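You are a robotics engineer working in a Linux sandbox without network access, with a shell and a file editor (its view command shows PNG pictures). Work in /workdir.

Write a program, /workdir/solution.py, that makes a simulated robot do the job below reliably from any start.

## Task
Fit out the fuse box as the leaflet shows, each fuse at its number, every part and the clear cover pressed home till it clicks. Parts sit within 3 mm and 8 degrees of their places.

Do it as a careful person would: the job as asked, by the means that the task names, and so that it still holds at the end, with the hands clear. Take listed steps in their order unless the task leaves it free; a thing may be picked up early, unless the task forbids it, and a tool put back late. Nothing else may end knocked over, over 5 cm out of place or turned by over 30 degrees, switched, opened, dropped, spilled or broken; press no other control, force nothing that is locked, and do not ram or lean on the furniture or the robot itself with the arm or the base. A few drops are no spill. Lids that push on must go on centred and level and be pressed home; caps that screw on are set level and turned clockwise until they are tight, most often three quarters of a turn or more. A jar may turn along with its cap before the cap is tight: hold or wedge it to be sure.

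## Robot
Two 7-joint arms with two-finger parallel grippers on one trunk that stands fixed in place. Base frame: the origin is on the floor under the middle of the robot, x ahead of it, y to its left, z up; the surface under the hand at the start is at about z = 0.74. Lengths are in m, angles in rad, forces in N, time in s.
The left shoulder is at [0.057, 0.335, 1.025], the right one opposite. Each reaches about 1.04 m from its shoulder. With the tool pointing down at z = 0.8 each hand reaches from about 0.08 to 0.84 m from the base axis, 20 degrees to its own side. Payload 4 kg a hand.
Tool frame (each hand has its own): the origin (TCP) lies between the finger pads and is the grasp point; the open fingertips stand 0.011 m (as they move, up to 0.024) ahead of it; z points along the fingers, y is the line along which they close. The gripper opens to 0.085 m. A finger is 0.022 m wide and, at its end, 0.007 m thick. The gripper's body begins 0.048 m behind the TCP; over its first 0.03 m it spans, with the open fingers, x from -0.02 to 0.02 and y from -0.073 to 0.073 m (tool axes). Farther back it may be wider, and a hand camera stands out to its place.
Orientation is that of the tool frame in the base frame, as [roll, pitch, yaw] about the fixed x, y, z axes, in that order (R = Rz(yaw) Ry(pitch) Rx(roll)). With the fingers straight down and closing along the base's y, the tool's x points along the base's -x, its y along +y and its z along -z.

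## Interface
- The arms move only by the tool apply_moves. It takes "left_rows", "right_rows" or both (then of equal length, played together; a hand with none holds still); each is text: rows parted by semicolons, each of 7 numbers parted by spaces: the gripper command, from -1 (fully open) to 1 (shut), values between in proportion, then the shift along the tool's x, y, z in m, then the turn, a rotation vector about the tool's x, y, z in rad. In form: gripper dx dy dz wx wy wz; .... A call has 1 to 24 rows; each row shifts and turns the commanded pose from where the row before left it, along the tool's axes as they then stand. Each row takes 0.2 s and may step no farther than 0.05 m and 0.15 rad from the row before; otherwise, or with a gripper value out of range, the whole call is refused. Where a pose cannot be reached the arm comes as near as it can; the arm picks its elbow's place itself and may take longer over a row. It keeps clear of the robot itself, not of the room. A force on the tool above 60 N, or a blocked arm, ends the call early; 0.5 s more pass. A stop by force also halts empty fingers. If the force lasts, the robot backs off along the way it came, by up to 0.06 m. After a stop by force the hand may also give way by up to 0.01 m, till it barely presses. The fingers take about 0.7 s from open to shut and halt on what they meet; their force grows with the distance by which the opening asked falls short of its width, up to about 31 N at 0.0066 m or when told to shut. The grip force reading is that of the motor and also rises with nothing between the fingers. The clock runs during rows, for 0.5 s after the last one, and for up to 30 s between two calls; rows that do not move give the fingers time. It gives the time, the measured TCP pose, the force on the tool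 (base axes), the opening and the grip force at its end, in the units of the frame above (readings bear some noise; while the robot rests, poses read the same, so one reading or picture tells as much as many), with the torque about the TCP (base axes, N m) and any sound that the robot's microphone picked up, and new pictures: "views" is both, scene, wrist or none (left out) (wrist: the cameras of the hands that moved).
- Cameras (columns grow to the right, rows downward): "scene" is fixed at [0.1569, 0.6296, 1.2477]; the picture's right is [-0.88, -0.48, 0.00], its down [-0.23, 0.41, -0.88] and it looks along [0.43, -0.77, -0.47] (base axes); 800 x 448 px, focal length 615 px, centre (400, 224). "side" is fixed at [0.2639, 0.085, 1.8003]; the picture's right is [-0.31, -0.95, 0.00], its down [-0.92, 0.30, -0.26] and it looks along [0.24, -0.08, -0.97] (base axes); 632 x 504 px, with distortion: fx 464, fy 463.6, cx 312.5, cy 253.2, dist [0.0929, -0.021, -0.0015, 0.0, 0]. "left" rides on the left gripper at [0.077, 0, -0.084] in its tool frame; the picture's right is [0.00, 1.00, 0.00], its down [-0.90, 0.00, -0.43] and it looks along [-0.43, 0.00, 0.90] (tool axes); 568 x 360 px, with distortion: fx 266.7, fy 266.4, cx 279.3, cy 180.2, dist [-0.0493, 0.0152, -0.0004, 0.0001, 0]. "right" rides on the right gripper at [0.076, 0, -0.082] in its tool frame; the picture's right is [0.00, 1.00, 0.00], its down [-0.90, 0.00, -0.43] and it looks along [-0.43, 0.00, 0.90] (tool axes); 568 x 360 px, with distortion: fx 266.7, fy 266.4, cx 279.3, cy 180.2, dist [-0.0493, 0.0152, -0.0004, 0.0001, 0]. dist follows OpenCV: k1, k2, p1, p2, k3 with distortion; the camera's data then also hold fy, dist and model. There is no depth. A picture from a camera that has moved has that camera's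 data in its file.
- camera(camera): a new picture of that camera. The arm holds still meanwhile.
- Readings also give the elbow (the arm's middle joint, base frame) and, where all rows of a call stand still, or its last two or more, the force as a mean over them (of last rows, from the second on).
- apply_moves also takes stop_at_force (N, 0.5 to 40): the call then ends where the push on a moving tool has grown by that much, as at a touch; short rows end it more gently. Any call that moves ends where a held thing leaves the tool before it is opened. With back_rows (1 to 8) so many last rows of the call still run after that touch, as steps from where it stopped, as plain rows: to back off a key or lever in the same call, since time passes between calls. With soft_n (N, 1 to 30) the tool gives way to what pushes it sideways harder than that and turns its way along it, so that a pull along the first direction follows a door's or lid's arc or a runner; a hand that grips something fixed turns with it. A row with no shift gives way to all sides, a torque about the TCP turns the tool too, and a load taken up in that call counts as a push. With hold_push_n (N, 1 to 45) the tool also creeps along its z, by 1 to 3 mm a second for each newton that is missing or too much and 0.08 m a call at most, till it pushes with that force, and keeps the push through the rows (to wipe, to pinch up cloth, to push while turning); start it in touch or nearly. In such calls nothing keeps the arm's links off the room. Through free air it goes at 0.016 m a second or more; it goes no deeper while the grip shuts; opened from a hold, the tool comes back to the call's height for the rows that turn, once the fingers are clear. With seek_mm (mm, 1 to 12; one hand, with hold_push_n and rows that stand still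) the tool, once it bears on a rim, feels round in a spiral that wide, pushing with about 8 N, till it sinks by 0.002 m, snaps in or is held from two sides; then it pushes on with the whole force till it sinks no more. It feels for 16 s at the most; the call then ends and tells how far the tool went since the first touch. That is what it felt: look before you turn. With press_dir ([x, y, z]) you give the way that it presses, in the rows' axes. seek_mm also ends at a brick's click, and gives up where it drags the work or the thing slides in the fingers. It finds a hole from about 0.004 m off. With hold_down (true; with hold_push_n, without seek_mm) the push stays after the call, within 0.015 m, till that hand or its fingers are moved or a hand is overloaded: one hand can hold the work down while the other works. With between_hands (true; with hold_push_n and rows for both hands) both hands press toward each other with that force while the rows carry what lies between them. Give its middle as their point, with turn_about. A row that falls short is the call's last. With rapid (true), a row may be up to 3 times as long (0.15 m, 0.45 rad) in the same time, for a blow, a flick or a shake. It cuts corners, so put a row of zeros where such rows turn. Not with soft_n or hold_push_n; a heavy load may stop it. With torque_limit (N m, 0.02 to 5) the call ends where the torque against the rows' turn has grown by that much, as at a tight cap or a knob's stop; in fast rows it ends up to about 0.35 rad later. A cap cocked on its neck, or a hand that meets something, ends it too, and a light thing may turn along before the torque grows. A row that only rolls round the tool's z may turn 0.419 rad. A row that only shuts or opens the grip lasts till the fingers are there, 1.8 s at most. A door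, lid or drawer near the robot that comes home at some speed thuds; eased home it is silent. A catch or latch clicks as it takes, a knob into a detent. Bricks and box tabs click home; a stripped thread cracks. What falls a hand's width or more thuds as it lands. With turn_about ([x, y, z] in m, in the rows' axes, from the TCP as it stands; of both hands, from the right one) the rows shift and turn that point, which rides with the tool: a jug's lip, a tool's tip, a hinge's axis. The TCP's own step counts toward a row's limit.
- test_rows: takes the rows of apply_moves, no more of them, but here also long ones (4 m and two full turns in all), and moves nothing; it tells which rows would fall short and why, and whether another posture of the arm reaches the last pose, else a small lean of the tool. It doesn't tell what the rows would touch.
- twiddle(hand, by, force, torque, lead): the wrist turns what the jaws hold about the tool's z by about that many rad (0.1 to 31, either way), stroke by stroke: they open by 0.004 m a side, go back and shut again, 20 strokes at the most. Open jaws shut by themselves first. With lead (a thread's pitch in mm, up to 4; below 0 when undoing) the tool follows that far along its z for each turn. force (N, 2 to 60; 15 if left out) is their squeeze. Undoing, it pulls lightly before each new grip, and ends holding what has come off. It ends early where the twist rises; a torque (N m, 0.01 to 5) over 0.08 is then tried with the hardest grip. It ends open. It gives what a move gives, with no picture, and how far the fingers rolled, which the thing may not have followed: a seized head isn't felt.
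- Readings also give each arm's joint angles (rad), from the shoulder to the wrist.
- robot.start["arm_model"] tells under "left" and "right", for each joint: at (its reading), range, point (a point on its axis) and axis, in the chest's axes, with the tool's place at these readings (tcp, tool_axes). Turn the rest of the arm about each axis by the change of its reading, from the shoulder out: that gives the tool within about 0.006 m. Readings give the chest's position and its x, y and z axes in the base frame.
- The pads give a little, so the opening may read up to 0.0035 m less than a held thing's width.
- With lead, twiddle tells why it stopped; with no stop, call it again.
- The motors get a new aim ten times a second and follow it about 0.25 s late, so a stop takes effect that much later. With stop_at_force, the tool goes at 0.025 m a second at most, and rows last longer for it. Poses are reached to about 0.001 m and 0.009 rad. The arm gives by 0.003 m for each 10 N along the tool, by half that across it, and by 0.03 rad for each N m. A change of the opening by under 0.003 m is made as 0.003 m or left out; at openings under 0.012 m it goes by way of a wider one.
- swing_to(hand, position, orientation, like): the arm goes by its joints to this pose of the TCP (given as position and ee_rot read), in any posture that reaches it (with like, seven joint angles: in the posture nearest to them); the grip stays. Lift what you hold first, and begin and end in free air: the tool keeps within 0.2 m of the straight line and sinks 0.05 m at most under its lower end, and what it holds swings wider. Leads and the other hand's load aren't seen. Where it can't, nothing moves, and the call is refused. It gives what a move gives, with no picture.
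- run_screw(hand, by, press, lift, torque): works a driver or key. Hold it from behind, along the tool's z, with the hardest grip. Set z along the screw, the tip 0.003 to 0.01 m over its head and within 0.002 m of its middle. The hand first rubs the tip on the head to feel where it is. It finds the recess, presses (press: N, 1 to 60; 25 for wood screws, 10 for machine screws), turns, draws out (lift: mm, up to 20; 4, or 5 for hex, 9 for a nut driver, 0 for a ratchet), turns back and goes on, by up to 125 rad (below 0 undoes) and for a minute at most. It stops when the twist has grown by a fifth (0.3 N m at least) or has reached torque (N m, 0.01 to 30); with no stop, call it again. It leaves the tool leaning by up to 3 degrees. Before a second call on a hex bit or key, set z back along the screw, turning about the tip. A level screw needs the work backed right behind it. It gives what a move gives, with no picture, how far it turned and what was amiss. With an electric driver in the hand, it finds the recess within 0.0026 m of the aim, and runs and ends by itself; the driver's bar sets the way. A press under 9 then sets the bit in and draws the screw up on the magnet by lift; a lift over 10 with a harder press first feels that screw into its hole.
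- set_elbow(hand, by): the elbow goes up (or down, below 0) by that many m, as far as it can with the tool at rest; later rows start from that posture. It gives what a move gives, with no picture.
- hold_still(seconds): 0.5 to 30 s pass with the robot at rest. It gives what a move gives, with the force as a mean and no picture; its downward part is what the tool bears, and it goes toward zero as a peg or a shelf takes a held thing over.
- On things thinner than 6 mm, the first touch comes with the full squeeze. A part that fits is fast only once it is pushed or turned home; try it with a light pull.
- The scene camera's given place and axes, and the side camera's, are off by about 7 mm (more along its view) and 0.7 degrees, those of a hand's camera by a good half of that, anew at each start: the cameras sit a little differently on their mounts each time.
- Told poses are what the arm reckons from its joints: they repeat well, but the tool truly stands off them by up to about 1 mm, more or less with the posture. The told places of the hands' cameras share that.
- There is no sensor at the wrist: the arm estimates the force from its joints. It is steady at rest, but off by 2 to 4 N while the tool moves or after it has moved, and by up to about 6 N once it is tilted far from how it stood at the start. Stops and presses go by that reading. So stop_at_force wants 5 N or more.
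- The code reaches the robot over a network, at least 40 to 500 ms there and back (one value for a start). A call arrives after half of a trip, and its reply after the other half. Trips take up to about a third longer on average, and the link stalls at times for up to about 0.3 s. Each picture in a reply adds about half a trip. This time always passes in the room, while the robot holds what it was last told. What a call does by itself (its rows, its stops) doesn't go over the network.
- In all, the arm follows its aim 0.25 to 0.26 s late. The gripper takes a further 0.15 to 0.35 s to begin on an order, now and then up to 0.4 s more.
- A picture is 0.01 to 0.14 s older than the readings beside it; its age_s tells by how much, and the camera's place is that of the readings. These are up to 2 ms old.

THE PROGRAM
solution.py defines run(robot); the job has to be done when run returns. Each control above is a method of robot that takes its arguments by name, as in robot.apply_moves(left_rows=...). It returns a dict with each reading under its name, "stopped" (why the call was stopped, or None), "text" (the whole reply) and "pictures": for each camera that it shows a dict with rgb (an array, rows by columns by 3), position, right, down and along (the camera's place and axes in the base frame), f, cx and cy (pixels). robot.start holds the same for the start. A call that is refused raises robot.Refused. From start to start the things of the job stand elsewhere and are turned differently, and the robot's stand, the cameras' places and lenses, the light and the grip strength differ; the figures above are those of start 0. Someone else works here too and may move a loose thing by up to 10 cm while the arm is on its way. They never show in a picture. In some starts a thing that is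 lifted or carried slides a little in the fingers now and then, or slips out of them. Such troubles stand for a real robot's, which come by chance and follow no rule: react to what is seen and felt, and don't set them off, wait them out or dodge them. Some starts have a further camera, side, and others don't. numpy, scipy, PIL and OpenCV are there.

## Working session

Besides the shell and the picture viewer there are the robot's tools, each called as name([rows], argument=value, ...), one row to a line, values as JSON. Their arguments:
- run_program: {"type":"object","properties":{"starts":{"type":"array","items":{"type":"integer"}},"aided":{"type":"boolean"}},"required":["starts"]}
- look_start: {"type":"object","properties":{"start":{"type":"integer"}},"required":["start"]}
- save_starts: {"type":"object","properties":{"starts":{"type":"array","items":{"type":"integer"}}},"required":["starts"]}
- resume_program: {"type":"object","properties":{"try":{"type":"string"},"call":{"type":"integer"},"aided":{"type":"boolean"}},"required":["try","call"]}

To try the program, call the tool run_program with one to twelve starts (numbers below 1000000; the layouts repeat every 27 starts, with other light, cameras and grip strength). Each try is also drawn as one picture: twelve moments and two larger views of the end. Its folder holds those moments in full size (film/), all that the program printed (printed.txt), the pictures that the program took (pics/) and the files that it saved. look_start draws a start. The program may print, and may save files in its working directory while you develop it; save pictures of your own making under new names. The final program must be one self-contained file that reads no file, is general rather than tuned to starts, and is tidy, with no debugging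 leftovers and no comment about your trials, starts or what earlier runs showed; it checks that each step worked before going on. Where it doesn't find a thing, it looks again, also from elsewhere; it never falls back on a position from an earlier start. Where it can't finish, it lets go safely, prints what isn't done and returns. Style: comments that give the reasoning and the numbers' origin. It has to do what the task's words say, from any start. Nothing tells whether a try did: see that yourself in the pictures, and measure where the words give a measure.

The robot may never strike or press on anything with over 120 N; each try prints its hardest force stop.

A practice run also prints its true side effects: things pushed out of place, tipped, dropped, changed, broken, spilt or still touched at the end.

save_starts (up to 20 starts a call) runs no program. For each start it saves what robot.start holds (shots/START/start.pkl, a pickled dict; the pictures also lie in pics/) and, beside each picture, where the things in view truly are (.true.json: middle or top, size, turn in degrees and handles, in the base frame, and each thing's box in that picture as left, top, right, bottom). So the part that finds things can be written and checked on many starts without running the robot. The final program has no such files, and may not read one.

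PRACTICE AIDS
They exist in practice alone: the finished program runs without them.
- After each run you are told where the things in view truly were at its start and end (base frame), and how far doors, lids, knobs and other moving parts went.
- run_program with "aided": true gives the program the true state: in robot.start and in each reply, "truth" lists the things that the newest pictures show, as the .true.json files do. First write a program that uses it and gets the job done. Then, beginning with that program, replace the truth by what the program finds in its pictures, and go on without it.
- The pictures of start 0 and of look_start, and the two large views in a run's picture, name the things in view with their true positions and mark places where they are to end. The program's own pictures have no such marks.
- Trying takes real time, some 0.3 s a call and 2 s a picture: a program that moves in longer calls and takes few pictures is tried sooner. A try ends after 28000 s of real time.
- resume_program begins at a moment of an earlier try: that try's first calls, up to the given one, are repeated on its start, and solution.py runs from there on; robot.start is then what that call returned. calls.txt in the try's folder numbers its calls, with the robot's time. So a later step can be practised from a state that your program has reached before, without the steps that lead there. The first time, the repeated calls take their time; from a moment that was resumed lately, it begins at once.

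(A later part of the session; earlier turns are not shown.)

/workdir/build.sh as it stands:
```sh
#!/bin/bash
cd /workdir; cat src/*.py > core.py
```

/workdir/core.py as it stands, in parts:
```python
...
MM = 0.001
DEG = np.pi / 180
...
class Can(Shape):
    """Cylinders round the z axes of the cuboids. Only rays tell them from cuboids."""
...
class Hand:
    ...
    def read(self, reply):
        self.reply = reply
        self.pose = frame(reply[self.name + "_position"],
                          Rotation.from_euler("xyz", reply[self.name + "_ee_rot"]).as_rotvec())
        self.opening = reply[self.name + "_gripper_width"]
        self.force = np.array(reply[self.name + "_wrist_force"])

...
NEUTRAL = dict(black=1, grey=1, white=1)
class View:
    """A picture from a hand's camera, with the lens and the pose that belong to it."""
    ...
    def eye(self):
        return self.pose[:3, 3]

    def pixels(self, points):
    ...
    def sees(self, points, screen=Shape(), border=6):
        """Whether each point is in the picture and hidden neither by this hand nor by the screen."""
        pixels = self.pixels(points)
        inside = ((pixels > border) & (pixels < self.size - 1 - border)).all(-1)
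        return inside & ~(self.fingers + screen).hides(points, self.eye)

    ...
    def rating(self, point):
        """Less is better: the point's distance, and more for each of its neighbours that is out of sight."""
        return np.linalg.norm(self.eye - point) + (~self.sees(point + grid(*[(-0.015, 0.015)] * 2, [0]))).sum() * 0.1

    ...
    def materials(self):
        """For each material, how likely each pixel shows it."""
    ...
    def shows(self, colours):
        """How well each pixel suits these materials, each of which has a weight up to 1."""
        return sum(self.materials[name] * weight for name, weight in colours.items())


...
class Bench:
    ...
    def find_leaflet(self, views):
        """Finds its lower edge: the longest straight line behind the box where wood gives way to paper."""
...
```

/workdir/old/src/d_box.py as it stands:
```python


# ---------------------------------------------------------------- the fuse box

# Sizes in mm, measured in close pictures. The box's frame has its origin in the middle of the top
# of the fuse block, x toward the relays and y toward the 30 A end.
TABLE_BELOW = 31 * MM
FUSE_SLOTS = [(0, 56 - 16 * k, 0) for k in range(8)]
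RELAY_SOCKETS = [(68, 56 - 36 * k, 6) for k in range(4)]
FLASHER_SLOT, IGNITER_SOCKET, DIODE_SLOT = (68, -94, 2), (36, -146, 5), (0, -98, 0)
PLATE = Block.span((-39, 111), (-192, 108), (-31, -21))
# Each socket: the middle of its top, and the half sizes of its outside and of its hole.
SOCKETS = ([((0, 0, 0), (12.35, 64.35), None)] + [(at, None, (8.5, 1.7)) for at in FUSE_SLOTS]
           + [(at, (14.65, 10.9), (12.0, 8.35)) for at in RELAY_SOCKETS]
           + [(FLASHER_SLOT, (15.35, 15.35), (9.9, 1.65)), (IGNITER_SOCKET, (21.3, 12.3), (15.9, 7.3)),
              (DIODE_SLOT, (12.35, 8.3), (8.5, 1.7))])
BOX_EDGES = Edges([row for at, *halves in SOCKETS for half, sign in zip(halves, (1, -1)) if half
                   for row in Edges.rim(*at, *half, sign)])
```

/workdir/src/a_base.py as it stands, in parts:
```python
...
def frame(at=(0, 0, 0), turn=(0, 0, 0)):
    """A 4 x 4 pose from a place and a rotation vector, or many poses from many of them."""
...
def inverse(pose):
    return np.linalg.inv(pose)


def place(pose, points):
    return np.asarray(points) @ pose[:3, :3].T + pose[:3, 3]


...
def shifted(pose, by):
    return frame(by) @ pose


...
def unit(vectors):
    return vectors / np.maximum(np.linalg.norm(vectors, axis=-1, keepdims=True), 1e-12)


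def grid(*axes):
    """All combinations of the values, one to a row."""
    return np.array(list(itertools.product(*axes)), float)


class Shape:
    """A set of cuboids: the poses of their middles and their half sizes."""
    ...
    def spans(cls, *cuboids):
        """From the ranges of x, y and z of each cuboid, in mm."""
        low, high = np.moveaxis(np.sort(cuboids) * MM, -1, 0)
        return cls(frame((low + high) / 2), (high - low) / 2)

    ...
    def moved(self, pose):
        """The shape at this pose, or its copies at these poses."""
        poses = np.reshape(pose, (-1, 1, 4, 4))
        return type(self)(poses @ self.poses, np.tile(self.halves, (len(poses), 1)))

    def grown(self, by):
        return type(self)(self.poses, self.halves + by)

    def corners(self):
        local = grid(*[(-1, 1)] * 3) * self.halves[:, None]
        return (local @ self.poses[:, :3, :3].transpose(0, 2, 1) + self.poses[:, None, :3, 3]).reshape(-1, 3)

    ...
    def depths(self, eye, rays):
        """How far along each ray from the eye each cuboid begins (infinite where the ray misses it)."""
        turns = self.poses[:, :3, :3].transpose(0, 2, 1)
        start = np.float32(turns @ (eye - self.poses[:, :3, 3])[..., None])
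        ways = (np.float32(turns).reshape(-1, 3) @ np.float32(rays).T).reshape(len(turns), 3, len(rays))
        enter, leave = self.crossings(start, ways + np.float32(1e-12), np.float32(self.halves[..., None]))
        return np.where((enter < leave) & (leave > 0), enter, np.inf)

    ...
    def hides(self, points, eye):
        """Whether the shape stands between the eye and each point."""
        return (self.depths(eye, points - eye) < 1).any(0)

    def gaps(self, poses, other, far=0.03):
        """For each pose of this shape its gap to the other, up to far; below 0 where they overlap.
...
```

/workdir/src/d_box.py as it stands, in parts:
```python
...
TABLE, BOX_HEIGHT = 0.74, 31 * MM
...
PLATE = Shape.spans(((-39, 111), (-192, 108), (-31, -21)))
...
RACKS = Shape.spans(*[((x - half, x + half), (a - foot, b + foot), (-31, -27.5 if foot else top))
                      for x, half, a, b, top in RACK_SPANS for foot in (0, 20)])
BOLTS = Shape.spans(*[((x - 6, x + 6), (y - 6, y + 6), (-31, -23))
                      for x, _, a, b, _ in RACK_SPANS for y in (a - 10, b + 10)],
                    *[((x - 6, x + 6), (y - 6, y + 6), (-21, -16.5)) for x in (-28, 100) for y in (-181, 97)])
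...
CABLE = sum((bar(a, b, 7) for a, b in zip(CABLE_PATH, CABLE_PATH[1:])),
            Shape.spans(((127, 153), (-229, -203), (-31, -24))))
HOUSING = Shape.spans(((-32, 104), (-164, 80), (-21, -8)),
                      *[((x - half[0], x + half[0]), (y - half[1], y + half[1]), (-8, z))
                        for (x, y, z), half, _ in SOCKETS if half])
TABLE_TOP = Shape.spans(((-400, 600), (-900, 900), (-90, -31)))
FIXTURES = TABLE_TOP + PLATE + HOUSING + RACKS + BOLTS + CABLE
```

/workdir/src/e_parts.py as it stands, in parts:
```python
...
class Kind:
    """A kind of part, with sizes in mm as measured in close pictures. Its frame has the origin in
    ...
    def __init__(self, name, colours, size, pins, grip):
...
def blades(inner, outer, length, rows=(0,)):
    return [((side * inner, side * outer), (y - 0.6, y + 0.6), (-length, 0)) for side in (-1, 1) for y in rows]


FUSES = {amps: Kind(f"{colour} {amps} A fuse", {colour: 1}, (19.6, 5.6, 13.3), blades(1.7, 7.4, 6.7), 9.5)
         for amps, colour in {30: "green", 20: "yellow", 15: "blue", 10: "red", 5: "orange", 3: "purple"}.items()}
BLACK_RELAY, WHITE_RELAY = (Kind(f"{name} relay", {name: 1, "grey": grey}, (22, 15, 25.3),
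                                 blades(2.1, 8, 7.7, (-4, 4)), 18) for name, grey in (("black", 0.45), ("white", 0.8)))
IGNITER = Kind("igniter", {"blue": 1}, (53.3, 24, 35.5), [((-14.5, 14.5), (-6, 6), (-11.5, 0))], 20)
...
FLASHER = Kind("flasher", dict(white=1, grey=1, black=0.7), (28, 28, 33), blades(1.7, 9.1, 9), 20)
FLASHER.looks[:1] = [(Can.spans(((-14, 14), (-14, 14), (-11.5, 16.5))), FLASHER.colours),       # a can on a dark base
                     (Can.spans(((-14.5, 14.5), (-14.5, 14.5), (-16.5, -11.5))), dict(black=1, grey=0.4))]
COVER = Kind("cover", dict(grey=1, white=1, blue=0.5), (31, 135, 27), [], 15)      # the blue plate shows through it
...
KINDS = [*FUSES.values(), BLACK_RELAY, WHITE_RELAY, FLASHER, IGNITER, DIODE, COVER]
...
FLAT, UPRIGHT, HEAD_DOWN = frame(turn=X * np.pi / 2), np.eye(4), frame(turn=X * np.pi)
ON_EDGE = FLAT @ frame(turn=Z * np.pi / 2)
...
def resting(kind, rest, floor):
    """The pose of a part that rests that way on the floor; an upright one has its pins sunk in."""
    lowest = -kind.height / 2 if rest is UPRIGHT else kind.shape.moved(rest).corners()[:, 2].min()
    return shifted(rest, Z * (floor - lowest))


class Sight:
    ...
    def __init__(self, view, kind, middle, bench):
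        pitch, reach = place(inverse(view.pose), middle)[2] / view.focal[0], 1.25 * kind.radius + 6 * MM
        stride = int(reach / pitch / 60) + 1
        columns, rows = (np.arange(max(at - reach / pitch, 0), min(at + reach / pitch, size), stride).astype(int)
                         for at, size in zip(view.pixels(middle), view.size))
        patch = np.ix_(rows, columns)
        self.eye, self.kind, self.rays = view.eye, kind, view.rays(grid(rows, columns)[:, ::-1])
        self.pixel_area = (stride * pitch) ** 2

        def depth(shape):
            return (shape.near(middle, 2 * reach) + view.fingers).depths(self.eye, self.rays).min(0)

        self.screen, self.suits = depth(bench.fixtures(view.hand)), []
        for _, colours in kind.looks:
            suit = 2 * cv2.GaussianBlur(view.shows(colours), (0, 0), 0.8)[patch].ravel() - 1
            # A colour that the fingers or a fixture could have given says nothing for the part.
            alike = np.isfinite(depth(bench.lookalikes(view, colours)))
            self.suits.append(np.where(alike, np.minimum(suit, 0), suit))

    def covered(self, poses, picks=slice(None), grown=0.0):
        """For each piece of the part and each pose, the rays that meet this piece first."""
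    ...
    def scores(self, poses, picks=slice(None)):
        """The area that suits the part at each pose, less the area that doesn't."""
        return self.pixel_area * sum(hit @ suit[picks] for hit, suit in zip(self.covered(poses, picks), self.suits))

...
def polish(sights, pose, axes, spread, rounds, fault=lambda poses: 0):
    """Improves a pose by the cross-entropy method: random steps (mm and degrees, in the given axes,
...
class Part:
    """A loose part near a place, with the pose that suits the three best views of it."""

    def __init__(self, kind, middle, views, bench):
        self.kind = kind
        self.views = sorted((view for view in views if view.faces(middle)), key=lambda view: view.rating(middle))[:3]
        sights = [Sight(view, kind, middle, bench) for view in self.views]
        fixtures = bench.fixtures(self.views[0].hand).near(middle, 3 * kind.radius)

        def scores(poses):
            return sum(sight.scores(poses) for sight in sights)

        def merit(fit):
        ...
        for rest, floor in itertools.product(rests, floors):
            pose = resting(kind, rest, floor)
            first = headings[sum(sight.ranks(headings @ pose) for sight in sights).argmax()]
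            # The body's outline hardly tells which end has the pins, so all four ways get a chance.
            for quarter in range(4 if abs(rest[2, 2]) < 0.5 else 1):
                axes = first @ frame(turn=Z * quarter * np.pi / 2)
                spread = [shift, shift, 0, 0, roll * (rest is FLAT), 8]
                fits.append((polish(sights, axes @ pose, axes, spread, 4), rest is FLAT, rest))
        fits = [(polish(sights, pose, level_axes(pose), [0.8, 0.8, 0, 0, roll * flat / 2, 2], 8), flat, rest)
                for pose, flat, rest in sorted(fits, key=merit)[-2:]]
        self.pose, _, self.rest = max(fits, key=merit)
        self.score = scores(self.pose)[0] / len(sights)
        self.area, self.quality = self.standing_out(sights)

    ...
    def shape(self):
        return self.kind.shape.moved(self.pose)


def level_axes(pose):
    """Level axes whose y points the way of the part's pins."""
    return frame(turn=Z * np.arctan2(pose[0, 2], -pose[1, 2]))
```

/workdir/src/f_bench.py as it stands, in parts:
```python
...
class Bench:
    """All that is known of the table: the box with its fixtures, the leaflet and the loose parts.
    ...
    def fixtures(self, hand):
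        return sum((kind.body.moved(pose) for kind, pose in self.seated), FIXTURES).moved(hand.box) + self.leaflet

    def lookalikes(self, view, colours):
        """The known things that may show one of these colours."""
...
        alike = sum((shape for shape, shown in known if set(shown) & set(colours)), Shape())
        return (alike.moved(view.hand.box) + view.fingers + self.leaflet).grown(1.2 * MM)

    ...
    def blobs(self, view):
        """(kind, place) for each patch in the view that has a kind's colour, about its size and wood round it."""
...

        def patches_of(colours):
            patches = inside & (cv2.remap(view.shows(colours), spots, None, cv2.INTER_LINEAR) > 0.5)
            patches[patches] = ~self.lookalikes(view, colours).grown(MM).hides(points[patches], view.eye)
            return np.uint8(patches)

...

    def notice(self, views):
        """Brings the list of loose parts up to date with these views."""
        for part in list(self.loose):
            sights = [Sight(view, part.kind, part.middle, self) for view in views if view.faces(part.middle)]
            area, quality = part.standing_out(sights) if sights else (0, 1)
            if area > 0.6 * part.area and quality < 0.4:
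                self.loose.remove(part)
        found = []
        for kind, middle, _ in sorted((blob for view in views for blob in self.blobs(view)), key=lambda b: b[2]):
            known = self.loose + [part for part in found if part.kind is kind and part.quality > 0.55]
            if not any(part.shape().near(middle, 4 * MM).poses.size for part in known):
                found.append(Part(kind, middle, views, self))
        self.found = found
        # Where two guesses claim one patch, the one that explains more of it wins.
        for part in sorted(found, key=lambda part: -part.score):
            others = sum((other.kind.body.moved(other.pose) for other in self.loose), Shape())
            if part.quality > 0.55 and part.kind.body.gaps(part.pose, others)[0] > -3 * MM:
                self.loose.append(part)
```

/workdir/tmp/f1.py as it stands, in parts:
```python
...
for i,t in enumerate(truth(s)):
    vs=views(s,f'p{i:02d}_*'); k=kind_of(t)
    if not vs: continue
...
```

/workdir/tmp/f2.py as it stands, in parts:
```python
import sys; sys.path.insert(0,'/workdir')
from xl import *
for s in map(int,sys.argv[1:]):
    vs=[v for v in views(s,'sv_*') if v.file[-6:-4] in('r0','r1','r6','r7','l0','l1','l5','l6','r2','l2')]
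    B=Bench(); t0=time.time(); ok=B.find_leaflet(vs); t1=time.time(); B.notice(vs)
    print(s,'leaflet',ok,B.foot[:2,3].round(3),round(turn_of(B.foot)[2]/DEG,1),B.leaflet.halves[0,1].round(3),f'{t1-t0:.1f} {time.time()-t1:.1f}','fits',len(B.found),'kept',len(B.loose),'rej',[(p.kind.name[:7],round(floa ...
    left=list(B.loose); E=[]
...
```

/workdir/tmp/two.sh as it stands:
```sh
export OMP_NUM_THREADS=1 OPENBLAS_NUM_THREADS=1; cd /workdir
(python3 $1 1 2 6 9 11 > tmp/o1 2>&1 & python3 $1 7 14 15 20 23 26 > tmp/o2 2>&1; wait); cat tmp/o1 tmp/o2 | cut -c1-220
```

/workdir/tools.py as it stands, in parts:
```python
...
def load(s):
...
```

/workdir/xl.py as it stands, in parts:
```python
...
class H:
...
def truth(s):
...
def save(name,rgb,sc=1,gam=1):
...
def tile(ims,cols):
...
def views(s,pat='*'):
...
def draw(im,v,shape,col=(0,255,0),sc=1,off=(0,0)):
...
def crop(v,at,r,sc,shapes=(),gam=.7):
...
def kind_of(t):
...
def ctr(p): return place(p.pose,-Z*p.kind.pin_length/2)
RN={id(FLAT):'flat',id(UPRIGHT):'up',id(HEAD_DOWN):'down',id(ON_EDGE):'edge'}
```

View /workdir/tmp/a.png

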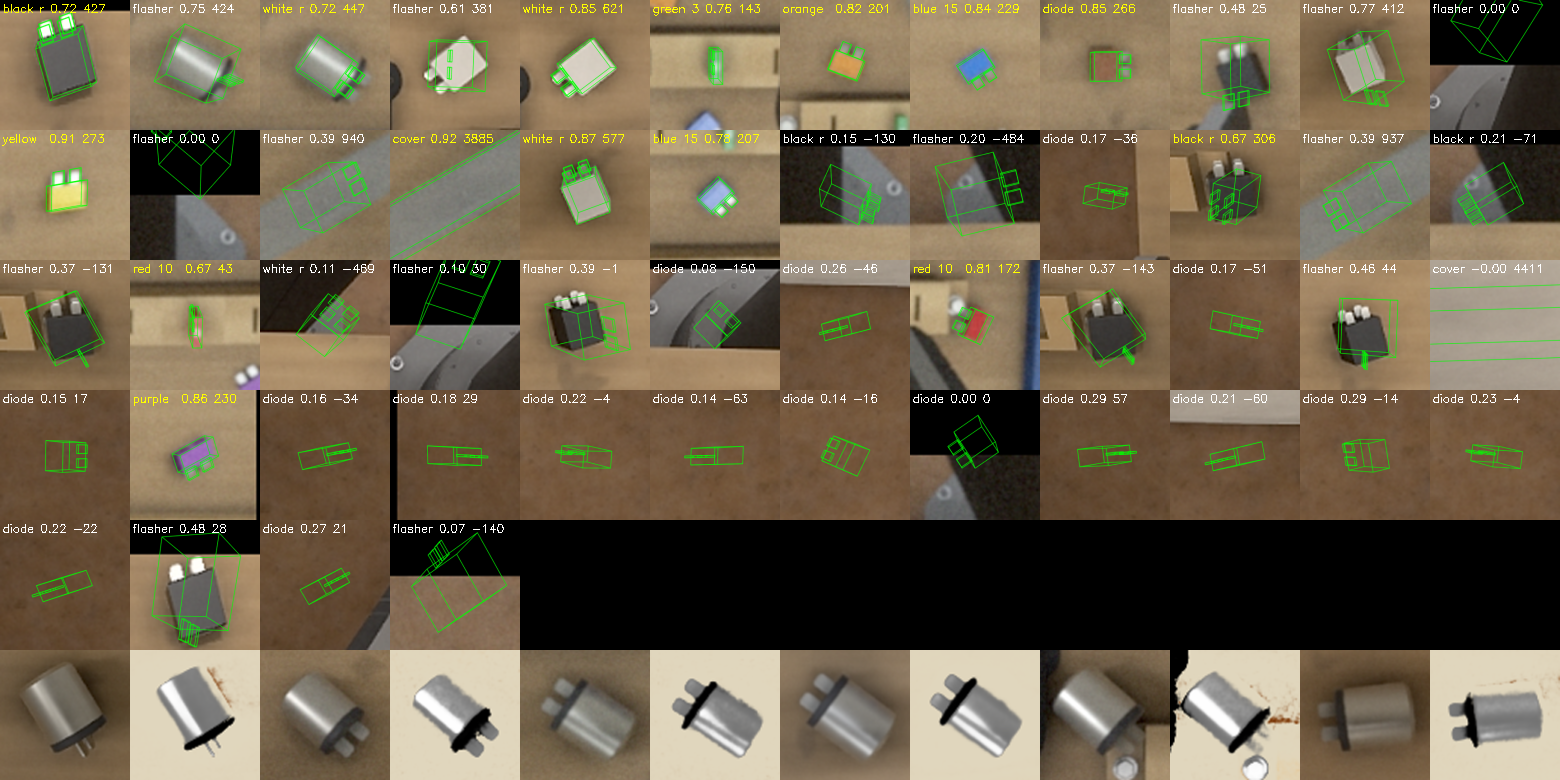

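```bash
cd /workdir && python3 - <<'E'
s=open('/workdir/src/e_parts.py').read()
s=s.replace('''FUSES = {amps: Kind(f"{colour} {amps} A fuse", {colour: 1}, (19.6, 5.6, 13.3), blades(1.7, 7.4, 6.7), 9.5)''','''FUSES = {amps: Kind(f"{colour} {amps} A fuse", {colour: 1, "white": 0.4}, (19.6, 5.6, 13.3), blades(1.7, 7.4, 6.7), 9.5)''')
s=s.replace('''(("black", 0.45), ("white", 0.8))''','''(("black", 0.45), ("white", 0.6))''')
s=s.replace('''FLASHER.looks[:1] = [(Can.spans(((-14, 14), (-14, 14), (-11.5, 16.5))), FLASHER.colours),       # a can on a dark base
''','''# Its can mirrors the wood on both flanks and so looks narrower than its dark base.
FLASHER.looks[:1] = [(Can.spans(((-11.5, 11.5), (-11.5, 11.5), (-11.5, 16.5))), FLASHER.colours),
''')
s=s.replace('''        fits = [(polish(sights, pose, level_axes(pose), [0.8, 0.8, 0, 0, roll * flat / 2, 2], 8), flat, rest)
                for pose, flat, rest in sorted(fits, key=merit)[-2:]]
        self.pose, _, self.rest = max(fits, key=merit)
''','''        likely = sorted(fits, key=merit)[-4:]
        fits = [(polish(sights, pose, level_axes(pose), [0.8, 0.8, 0, 0, roll * flat / 2, 2], 8), flat, rest)
                for pose, flat, rest in likely[-2:]]
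        self.pose, _, self.rest = max(fits, key=merit)
        raised = (FIXTURES_ABOVE_TABLE).moved(self.views[0].hand.box)
        self.crowded = kind.shape.gaps(self.pose, raised)[0] < 3 * MM
        if self.crowded and len(sights) > 1 and careful:
            # It may lean on what it touches. It can neither sink into that nor float above it.
            def fault(poses):
                sunk, afloat = -kind.body.gaps(poses, fixtures), kind.shape.gaps(poses, fixtures)
                return len(sights) * kind.radius * (1.5 * np.maximum(sunk - MM, 0) + 0.7 * np.maximum(afloat - MM, 0))

            poses = np.array([polish(sights, shifted(pose, 3 * MM * Z), np.eye(4), [2, 2, 2.5, 18, 18, 8], 16, fault)
                              for pose, _, _ in likely + fits])
            worth = scores(poses) - fault(poses)
            if worth.max() > 1.06 * (scores(self.pose) - fault(self.pose))[0]:
                self.pose, self.rest = poses[worth.argmax()], None
''').replace("def __init__(self, kind, middle, views, bench):\n        self.kind = kind","def __init__(self, kind, middle, views, bench, careful=False):\n        self.kind = kind")
open('/workdir/src/e_parts.py','w').write(s)
s=open('/workdir/src/d_box.py').read()
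s=s.replace("FIXTURES = TABLE_TOP + PLATE + HOUSING + RACKS + BOLTS + CABLE","FIXTURES_ABOVE_TABLE = PLATE + HOUSING + RACKS + BOLTS + CABLE\nFIXTURES = TABLE_TOP + FIXTURES_ABOVE_TABLE")
open('/workdir/src/d_box.py','w').write(s)
s=open('/workdir/src/f_bench.py').read()
a=s.index("        def patches_of"); b=s.index("    def notice")
s=s[:a]+'''        wood = cv2.remap(view.materials["wood"], spots, None, cv2.INTER_LINEAR) * inside
        for kind in KINDS:
            colour = cv2.remap(view.shows(kind.colours), spots, None, cv2.INTER_LINEAR) * inside
            shown = colour > 0.3
            colour[shown] *= ~self.lookalikes(view, kind.colours).grown(MM).hides(points[shown], view.eye)
            core = np.ones((int(kind.size.min() * 0.45 / pitch) + 1,) * 2)
            _, labels, stats, centres = cv2.connectedComponentsWithStats(
                cv2.morphologyEx(np.uint8(colour > 0.42), cv2.MORPH_OPEN, core))
            faces = np.prod(kind.size) / kind.size
            areas = stats[:, cv2.CC_STAT_AREA] * pitch ** 2
            least = faces.max() if kind is COVER or kind is FLASHER else faces.min()
            for label in np.flatnonzero((0.35 * least < areas) & (areas < 2 * faces.sum())):
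                patch = labels == label
                near, far = (cv2.dilate(np.uint8(patch), np.ones((size, size))) for size in (5, 15))
                if colour[patch].mean() - 2 * colour[far > near].mean() < 0.45 or wood[far > near].mean() < 0.2:
                    continue
                column, row = centres[label]
                ray = np.array([[xs[0] + row * pitch, ys[0] + column * pitch, TABLE]]) - view.eye
                raised = self.fixtures(view.hand).moved(frame(Z * max(kind.size.min() / 2, 5 * MM)))
                middle = view.eye + ray[0] * raised.depths(view.eye, ray).min()
                if view.faces(middle):
                    yield kind, middle, view.rating(middle)

'''+s[b:]
open('/workdir/src/f_bench.py','w').write(s)
E
./build.sh; sed -i "s/RN={id(FLAT)/RN={id(None):'free',id(FLAT)/" xl.py; cat > tmp/f4.py <<'E'
import sys; sys.path.insert(0,'/workdir')
from xl import *
ims=[]
for s in map(int,sys.argv[1:]):
    B=Bench(); E=[]; t0=time.time()
    for i,t in enumerate(truth(s)):
        vs=views(s,f'p{i:02d}_*'); k=kind_of(t); c=np.array(t['centre'])
        if not vs or (s==7 and vs[0].hand.name=='left'): continue
        # a third, oblique view
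        o=[v for v in views(s,'p*') if v.hand.name==vs[0].hand.name and v.sees(c+grid([-.02,.02],[-.02,.02],[0])).all() and v.faces(c) and np.linalg.norm(v.eye-c)<.23]
        o.sort(key=lambda v:max(unit(v.eye-c)@unit(w.eye-c) for w in vs)); vs+=o[:1]
        seeds=[b for v in vs[:1] for b in B.blobs(v) if b[0] is k and np.linalg.norm(b[1]-c)<.02]
        if not seeds: print(s,'  no seed',t['name']); seeds=[(k,c)]
        p=Part(k,seeds[0][1],vs,B,True); e=(ctr(p)-c)*1e3; tilt=np.arccos(p.pose[2,2])/DEG; E.append(e)
        if np.abs(e).max()>1.8 or p.quality<.68 or abs(tilt-t['tilt'])>6 or p.rest is None or p.rest is ON_EDGE:
            print(s,'  ',t['name'],RN[id(p.rest)],t['tilt'],round(tilt),e.round(1),round(p.quality,2),len(p.views))
            for v in vs[1:]:
                im=cv2.resize(crop(v,c,int(k.radius*267/.17*1.3),4,[p.shape()]),(128,128),interpolation=cv2.INTER_AREA); cv2.putText(im,f'{s} {k.name[:6]}',(2,12),0,.4,(255,255,0)); ims.append(im)
    print(s,'median err',np.median(E,0).round(1),'mad',np.median(np.abs(E-np.median(E,0)),0).round(1),f'{time.time()-t0:.0f}s')
save(f'tmp/a{sys.argv[1]}.png',tile(ims,12))
E
bash tmp/two.sh tmp/f2.py | grep -v "^   [a-z]"; bash tmp/two.sh tmp/f4.py; python3 -c "
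import cv2,numpy as np; cv2.imwrite('tmp/a.png',np.vstack([cv2.imread('tmp/a1.png'),cv2.imread('tmp/a7.png')]))"
```

```text
1 leaflet True [ 0.78 -0.07] 0.0 0.215 3.1 21.7 fits 44 kept 17 rej [('flasher', 0.73), ('flasher', 0.97)]
   EXTRA red 10 A fuse [0.82 0.56 0.75] 0.71
2 leaflet True [0.82 0.02] -2.5 0.215 2.0 19.5 fits 43 kept 16 rej [('white r', 0.7), ('flasher', 0.78)]
6 leaflet True [ 0.78 -0.05] 0.0 0.215 2.4 16.2 fits 35 kept 16 rej [('flasher', 0.92)]
9 leaflet True [ 0.76 -0.03] 1.0 0.215 2.1 13.3 fits 34 kept 16 rej [('flasher', 0.87), ('flasher', 0.83)]
11 leaflet True [0.78 0.04] 0.5 0.215 1.5 13.9 fits 44 kept 16 rej [('flasher', 0.75), ('flasher', 0.77)]
7 leaflet True [0.76 0.13] 0.5 0.215 2.0 17.1 fits 32 kept 16 rej [('flasher', 0.82), ('green 3', 0.72)]
   MISSED white relay [ 0.47 -0.36  0.75]
   EXTRA black relay [ 0.55 -0.33  0.75] 0.71
14 leaflet True [ 0.81 -0.07] -0.5 0.217 2.4 16.5 fits 34 kept 15 rej [('flasher', 0.75)]
   MISSED blue igniter [ 0.5  -0.36  0.75]
15 leaflet True [0.81 0.04] 2.0 0.215 2.3 23.0 fits 48 kept 17 rej [('flasher', 0.71), ('flasher', 0.75)]
   EXTRA red 10 A fuse [0.93 0.56 0.75] 0.83
20 leaflet True [ 0.83 -0.01] 0.0 0.215 2.3 16.2 fits 42 kept 16 rej [('flasher', 0.74), ('flasher', 0.82)]
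23 leaflet True [ 0.78 -0.06] 0.0 0.215 1.5 15.3 fits 39 kept 16 rej [('flasher', 0.82), ('flasher', 0.78), ('yellow ', 0.71)]
26 leaflet True [0.73 0.02] -1.0 0.215 1.5 13.3 fits 36 kept 16 rej []
1    black relay up 90 0 [-3.6  2.4  1.1] 0.8 2
1 median err [ 0.3 -0.5 -0.1] mad [0.4 0.3 0.1] 18s
2    green thirty amp fuse free 0 6 [ 0.8 -1.7  0.8] 0.91 3
2    orange five amp fuse flat 88 90 [ 0.9 -2.3 -0.6] 0.92 2
2    yellow twenty amp fuse flat 88 90 [ 0.3 -2.2 -0.5] 0.95 3
2    red ten amp fuse flat 88 90 [ 0.8 -2.6 -0.6] 0.9 3
2    purple three amp fuse free 0 6 [ 0.5 -3.2  1.1] 0.89 3
2    blue fifteen amp fuse free 88 79 [ 0.9 -1.7 -0.7] 0.87 3
2    black relay flat 90 90 [ 0.2 -2.3  0.3] 0.75 3
2 median err [ 0.7 -1.7 -0.5] mad [0.2 0.7 0.1] 19s
6 median err [ 0.3 -0.3  0.7] mad [0.3 0.4 0.1] 22s
9    black relay flat 109 90 [ 0.1 -0.8 -5.2] 0.82 3
9    round flasher flat 91 90 [-0.9 -2.5 -0.7] 0.83 2
9 median err [-0.1 -0.7  0.3] mad [0.2 0.2 0.5] 24s
11    yellow twenty amp fuse free 98 95 [-0.8 -0.   0.8] 0.94 3
11    round flasher free 99 89 [0.2 0.2 1.3] 0.82 3
11 median err [-0.4  0.2  0.8] mad [0.4 0.3 0.5] 32s
/workdir/tmp/f4.py:14: RuntimeWarning: invalid value encountered in arccos
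  p=Part(k,seeds[0][1],vs,B,True); e=(ctr(p)-c)*1e3; tilt=np.arccos(p.pose[2,2])/DEG; E.append(e)
7    round flasher flat 91 91 [ 2.5  1.2 -0.4] 0.88 3
7    blue igniter flat 101 90 [ 1.8 -0.2 -4.6] 0.95 3
7 median err [ 1.1  0.1 -0.1] mad [0.3 0.5 0.1] 9s
14    red ten amp fuse free 108 47 [-2.1 -6.  -3.4] 0.92 3
14    black relay free 90 89 [-1.3  0.4  0.3] 0.79 3
14 median err [-0.3 -0.   0.1] mad [0.6 0.2 0.2] 19s
15    green thirty amp fuse free 94 89 [ 0.8 -0.6  0.3] 0.83 3
15    round flasher flat 91 90 [1.9 0.4 0.6] 0.9 3
15    brown diode up 90 0 [ 3.8 -0.8 -4.1] 0.88 3
15 median err [ 0.5 -0.1  0.3] mad [0.3 0.4 0.1] 20s
20    yellow twenty amp fuse up 88 0 [-1.7  5.   1.3] 0.86 3
20    round flasher free 100 91 [-1.6  2.1 -0.3] 0.8 3
20 median err [0.4 0.6 0.7] mad [0.3 0.3 0.4] 27s
23    yellow twenty amp fuse free 0 6 [0.2 0.1 0.5] 0.93 3
23    brown diode free 130 28 [ 2.4  5.3 -5.1] 0.9 3
23 median err [ 0.2 -0.5 -0.2] mad [0.3 0.4 0.2] 26s
26    blue fifteen amp fuse free 99 97 [-0.1  0.1  1. ] 0.88 3
26    white relay free 90 88 [-0.8 -0.2  0.3] 0.79 3
26 median err [-0.  -0.1  0.3] mad [0.3 0.3 0.1] 31s
```

View /workdir/tmp/a.png

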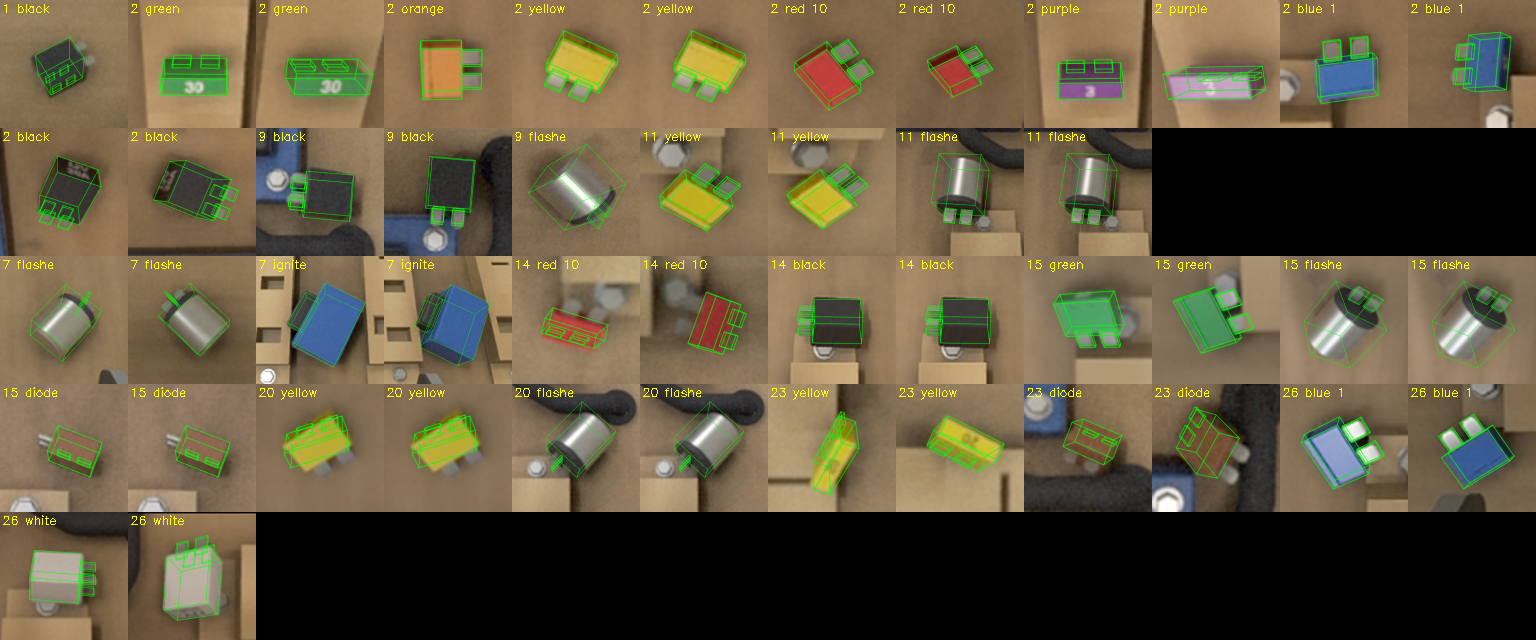

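```bash
cd /workdir && python3 - <<'E'
s=open('/workdir/src/e_parts.py').read()
s=s.replace('''    """The pose of a part that rests that way on the floor; an upright one has its pins sunk in."""
    lowest = -kind.height / 2 if rest is UPRIGHT else kind.shape.moved(rest).corners()[:, 2].min()
    return shifted(rest, Z * (floor - lowest))''','''    """The pose of a part that rests that way on the floor. On a rack, an upright one has its pins in a slot."""
    bearing = kind.body if rest is UPRIGHT and floor > TABLE + 12 * MM else kind.shape
    return shifted(rest, Z * (floor - bearing.moved(rest).corners()[:, 2].min()))''')
s=s.replace('''            alike = np.isfinite(depth(bench.lookalikes(view, colours)))
''','''            alike = np.isfinite(depth(bench.lookalikes(view, colours)))
            # The bright pins often mirror the wood, so it counts less against them.
            suit = np.maximum(suit, -0.5) if colours is NEUTRAL else suit
''')
s=s.replace('''        raised = (FIXTURES_ABOVE_TABLE).moved(self.views[0].hand.box)
        self.crowded = kind.shape.gaps(self.pose, raised)[0] < 3 * MM
''','''        box = self.views[0].hand.box
        self.crowded = kind.shape.gaps(self.pose, (RACKS + HARDWARE).moved(box))[0] < 3 * MM
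''').replace('''                sunk, afloat = -kind.body.gaps(poses, fixtures), kind.shape.gaps(poses, fixtures)
''','''                sunk = -np.minimum(kind.body.gaps(poses, fixtures), kind.shape.gaps(poses, slotless))
                afloat = kind.shape.gaps(poses, fixtures)
''').replace('''            def fault(poses):
''','''            slotless = (TABLE_TOP + HARDWARE).moved(box).near(middle, 3 * kind.radius)

            def fault(poses):
''').replace("worth.max() > 1.06 *","worth.max() > 1.03 *")
open('/workdir/src/e_parts.py','w').write(s)
s=open('/workdir/src/d_box.py').read()
s=s.replace("FIXTURES_ABOVE_TABLE = PLATE + HOUSING + RACKS + BOLTS + CABLE\nFIXTURES = TABLE_TOP + FIXTURES_ABOVE_TABLE","HARDWARE = PLATE + HOUSING + BOLTS + CABLE\nFIXTURES = TABLE_TOP + HARDWARE + RACKS")
open('/workdir/src/d_box.py','w').write(s)
E
./build.sh; sed -i 's/np.arccos(p.pose\[2,2\])/np.arccos(np.clip(p.pose[2,2],-1,1))/; s/np.abs(e).max()>1.8 or p.quality<.68 or abs(tilt-t\[.tilt.\])>6 or p.rest is None or p.rest is ON_EDGE/np.abs(e).max()>2.7 or p.quality<.68 or abs(tilt-t["tilt"])>10/' tmp/f4.py;  bash tmp/two.sh tmp/f4.py | grep -v median
cat > tmp/m9.py <<'E'
import sys; sys.path.insert(0,'/workdir')
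from xl import *
for s in (1,14,26,7):
    vs=[v for v in views(s,'sv_*') if v.file[-6:-4] in('r6','r7','l5','l6','r2','l2')]
    B=Bench(); B.find_leaflet(vs); d=pickle.load(open(f'shots/{s}/start.pkl','rb'))
    h=H(); h.pose=frame(Z*5); h.opening=.08; vs.append(View(d['pictures']['scene'],h))
    for v in vs: v.M=v.shows(dict(wood=1))
    res=[]
    for lean in range(10,45):
        P=place(B.foot@frame(turn=Y*lean*DEG),grid([0],[-.209,-.215,.209,.215],np.arange(.01,.2,.005))); sg=np.where(np.abs(place(inverse(B.foot),P)[:,1])>.212,1,-1); sc=0
        for v in vs[:-1]:
            k=v.sees(P); sc+=((map_coordinates(v.M,v.pixels(P[k]).T[::-1],order=1)-.5)*sg[k]).sum()
        res.append(sc)
    lean=10+np.argmax(res); print(s,lean)
    if s==14:
        im=vs[-1].rgb.astype(np.uint8).copy(); draw(im,vs[-1],Shape(B.foot@frame(turn=Y*lean*DEG)@frame(Z*.15),(.0,.212,.15))); save('tmp/a.png',im[:300,100:550])
E
python3 tmp/m9.py
```

```text
1    black relay down 90 180 [-2.3  2.2  8.8] 0.83 2
2    purple three amp fuse free 0 6 [ 0.4 -3.1  1.1] 0.89 3
2    blue fifteen amp fuse free 88 76 [ 0.9 -1.7 -0.6] 0.87 3
2    black relay flat 90 90 [ 0.3 -2.8  0.3] 0.76 3
7    blue igniter flat 101 90 [ 1.9 -0.1 -4.6] 0.95 3
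14    red ten amp fuse free 108 51 [-2.  -5.6 -0.9] 0.9 3
1 27
14 28
26 31
7 26
```

View /workdir/tmp/a.png

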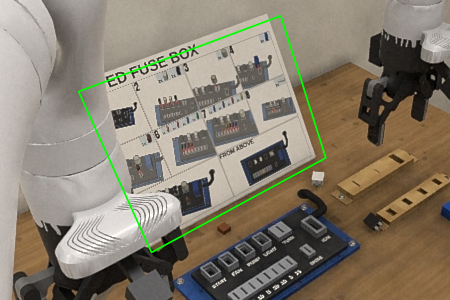

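```bash
cd /workdir
cat src/e_parts.py | sed -n '115,190p'; sed -n 1,25p src/f_bench.py; grep -rn "snap" runs/02[12]_start0/printed.txt | head -3; cat runs/022_start0/solution.py | head -70
```

```text
        poses = stepped(mean + steps)
        best = steps[np.argsort(fault(poses) - sum(sight.ranks(poses) for sight in sights))[:10]]
        mean, scatter = mean + best.mean(0), 0.3 * scatter + 0.7 * best.T @ best / len(best)
    return stepped(mean)


class Part:
    """A loose part near a place, with the pose that suits the three best views of it."""

    def __init__(self, kind, middle, views, bench, careful=False):
        self.kind = kind
        self.views = sorted((view for view in views if view.faces(middle)), key=lambda view: view.rating(middle))[:3]
        sights = [Sight(view, kind, middle, bench) for view in self.views]
        fixtures = bench.fixtures(self.views[0].hand).near(middle, 3 * kind.radius)

        def scores(poses):
            return sum(sight.scores(poses) for sight in sights)

        def merit(fit):
            # Nearly all parts lie flat, so another way of resting has to suit a twentieth better.
            return scores(fit[0])[0] * (1 if fit[2] is FLAT else 0.95)

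        floor = 1 - fixtures.depths(np.r_[middle[:2], 1], -Z[None]).min()
        floors = {floor, self.views[0].hand.box[2, 3] - BOX_HEIGHT} if floor > TABLE + 5 * MM else {floor}
        rests = [UPRIGHT] if kind is COVER else [FLAT, UPRIGHT, HEAD_DOWN] + [ON_EDGE] * (kind is not FLASHER)
        headings = frame(np.r_[middle[:2], 0], np.outer(np.arange(0, 180, 15) * DEG, Z))
        roll, shift, fits = 30 * (kind is FLASHER), 2 + 0.08 * kind.radius / MM, []
        for rest, floor in itertools.product(rests, floors):
            pose = resting(kind, rest, floor)
            first = headings[sum(sight.ranks(headings @ pose) for sight in sights).argmax()]
            # The body's outline hardly tells which end has the pins, so all four ways get a chance.
            for quarter in range(4 if abs(rest[2, 2]) < 0.5 else 1):
                axes = first @ frame(turn=Z * quarter * np.pi / 2)
                spread = [shift, shift, 0, 0, roll * (rest is FLAT), 8]
                fits.append((polish(sights, axes @ pose, axes, spread, 4), rest is FLAT, rest))
        likely = sorted(fits, key=merit)[-4:]
        fits = [(polish(sights, pose, level_axes(pose), [0.8, 0.8, 0, 0, roll * flat / 2, 2], 8), flat, rest)
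                for pose, flat, rest in likely[-2:]]
        self.pose, _, self.rest = max(fits, key=merit)
        box = self.views[0].hand.box
        self.crowded = kind.shape.gaps(self.pose, (RACKS + HARDWARE).moved(box))[0] < 3 * MM
        if self.crowded and len(sights) > 1 and careful:
            # It may lean on what it touches. It can neither sink into that nor float above it.
            slotless = (TABLE_TOP + HARDWARE).moved(box).near(middle, 3 * kind.radius)

            def fault(poses):
                sunk = -np.minimum(kind.body.gaps(poses, fixtures), kind.shape.gaps(poses, slotless))
                afloat = kind.shape.gaps(poses, fixtures)
                return len(sights) * kind.radius * (1.5 * np.maximum(sunk - MM, 0) + 0.7 * np.maximum(afloat - MM, 0))

            poses = np.array([polish(sights, shifted(pose, 3 * MM * Z), np.eye(4), [2, 2, 2.5, 18, 18, 8], 16, fault)
                              for pose, _, _ in likely + fits])
            worth = scores(poses) - fault(poses)
            if worth.max() > 1.03 * (scores(self.pose) - fault(self.pose))[0]:
                self.pose, self.rest = poses[worth.argmax()], None
        self.score = scores(self.pose)[0] / len(sights)
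        self.area, self.quality = self.standing_out(sights)

    def standing_out(self, sights):
        areas, contrasts = np.transpose([sight.contrast(self.pose) for sight in sights])
        return areas.max(), areas @ contrasts / max(areas.sum(), 1e-9)

    @property
    def middle(self):
        return self.pose[:3, 3]

    def shape(self):
        return self.kind.shape.moved(self.pose)


def level_axes(pose):
    """Level axes whose y points the way of the part's pins."""
    return frame(turn=Z * np.arctan2(pose[0, 2], -pose[1, 2]))


# ---------------------------------------------------------------- the bench

LEAFLET_WIDTH, LEAFLET_HEIGHT, LEAFLET_LEAN = 0.424, 0.30, 25 * DEG


class Bench:
    """All that is known of the table: the box with its fixtures, the leaflet and the loose parts.
    Each hand has its own pose of the box, since each arm has its own small errors."""

    def __init__(self):
        self.leaflet, self.loose = Shape(), []
        self.seated = []        # (kind, pose in the box's frame)

    def fixtures(self, hand):
        return sum((kind.body.moved(pose) for kind, pose in self.seated), FIXTURES).moved(hand.box) + self.leaflet

    def lookalikes(self, view, colours):
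        """The known things that may show one of these colours."""
        known = [(HOUSING + BOLTS + CABLE, NEUTRAL), (PLATE, NEUTRAL | {"blue": 1})]
        known += [(kind.body.moved(pose), kind.colours | NEUTRAL) for kind, pose in self.seated]
        alike = sum((shape for shape, shown in known if set(shown) & set(colours)), Shape())
        return (alike.moved(view.hand.box) + view.fingers + self.leaflet).grown(1.2 * MM)

runs/021_start0/printed.txt:3:      3 [0.21 0.41 2.28] [0.48 0.08 0.15] w 19.5 F [-6.9 -1.4 12. ] t 79.7 ['heard: snap']
runs/021_start0/printed.txt:7:      3 [-0.09  0.61  2.48] [0.48 0.08 0.15] w 19.5 F [-7.6 -1.8 12.5] t 89.8 ['heard: snap']
runs/021_start0/printed.txt:11:      3 [0.25 0.51 2.48] [0.48 0.08 0.03] w 19.5 F [-5.7 -1.6 10.3] t 99.6 ['heard: snap']
import sys; sys.path.insert(0,'/workdir')
from xl import *
def run(robot):
    L,R=hands(robot)
    S=BR@frame(np.array(FUSE_SLOTS[4])*MM); g=leaning_grip(FUSE,30*DEG); G=inverse(g); d=list(g[:3,:3].T@-Z)
    for dx,dy in [(-1,1),(0,1),(1,1),(-2,1),(-1,2.2),(-1,-.2),(.7,2.2),(-2,0)]:
        R.move(shifted(S@g,(dx*MM,dy*MM,.025)))
        p=shifted(S@g,(dx*MM,dy*MM,.0095)); R.move(p,step=.008); R.move(p); a=(inverse(S)@R.pose@G)[:3,3]*1000
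        R.move(*[R.pose]*6,hold_push_n=14,press_dir=d); sp(R,f'{dx} {dy} from {a}',S,G); p=R.pose
        R.move(*[shifted(p,(x*MM,0,0)) for x in (-3,3,0)],step=.001,hold_push_n=14,press_dir=d); sp(R,f'      sweep',S,G)
        tru(R,'yellow')
```

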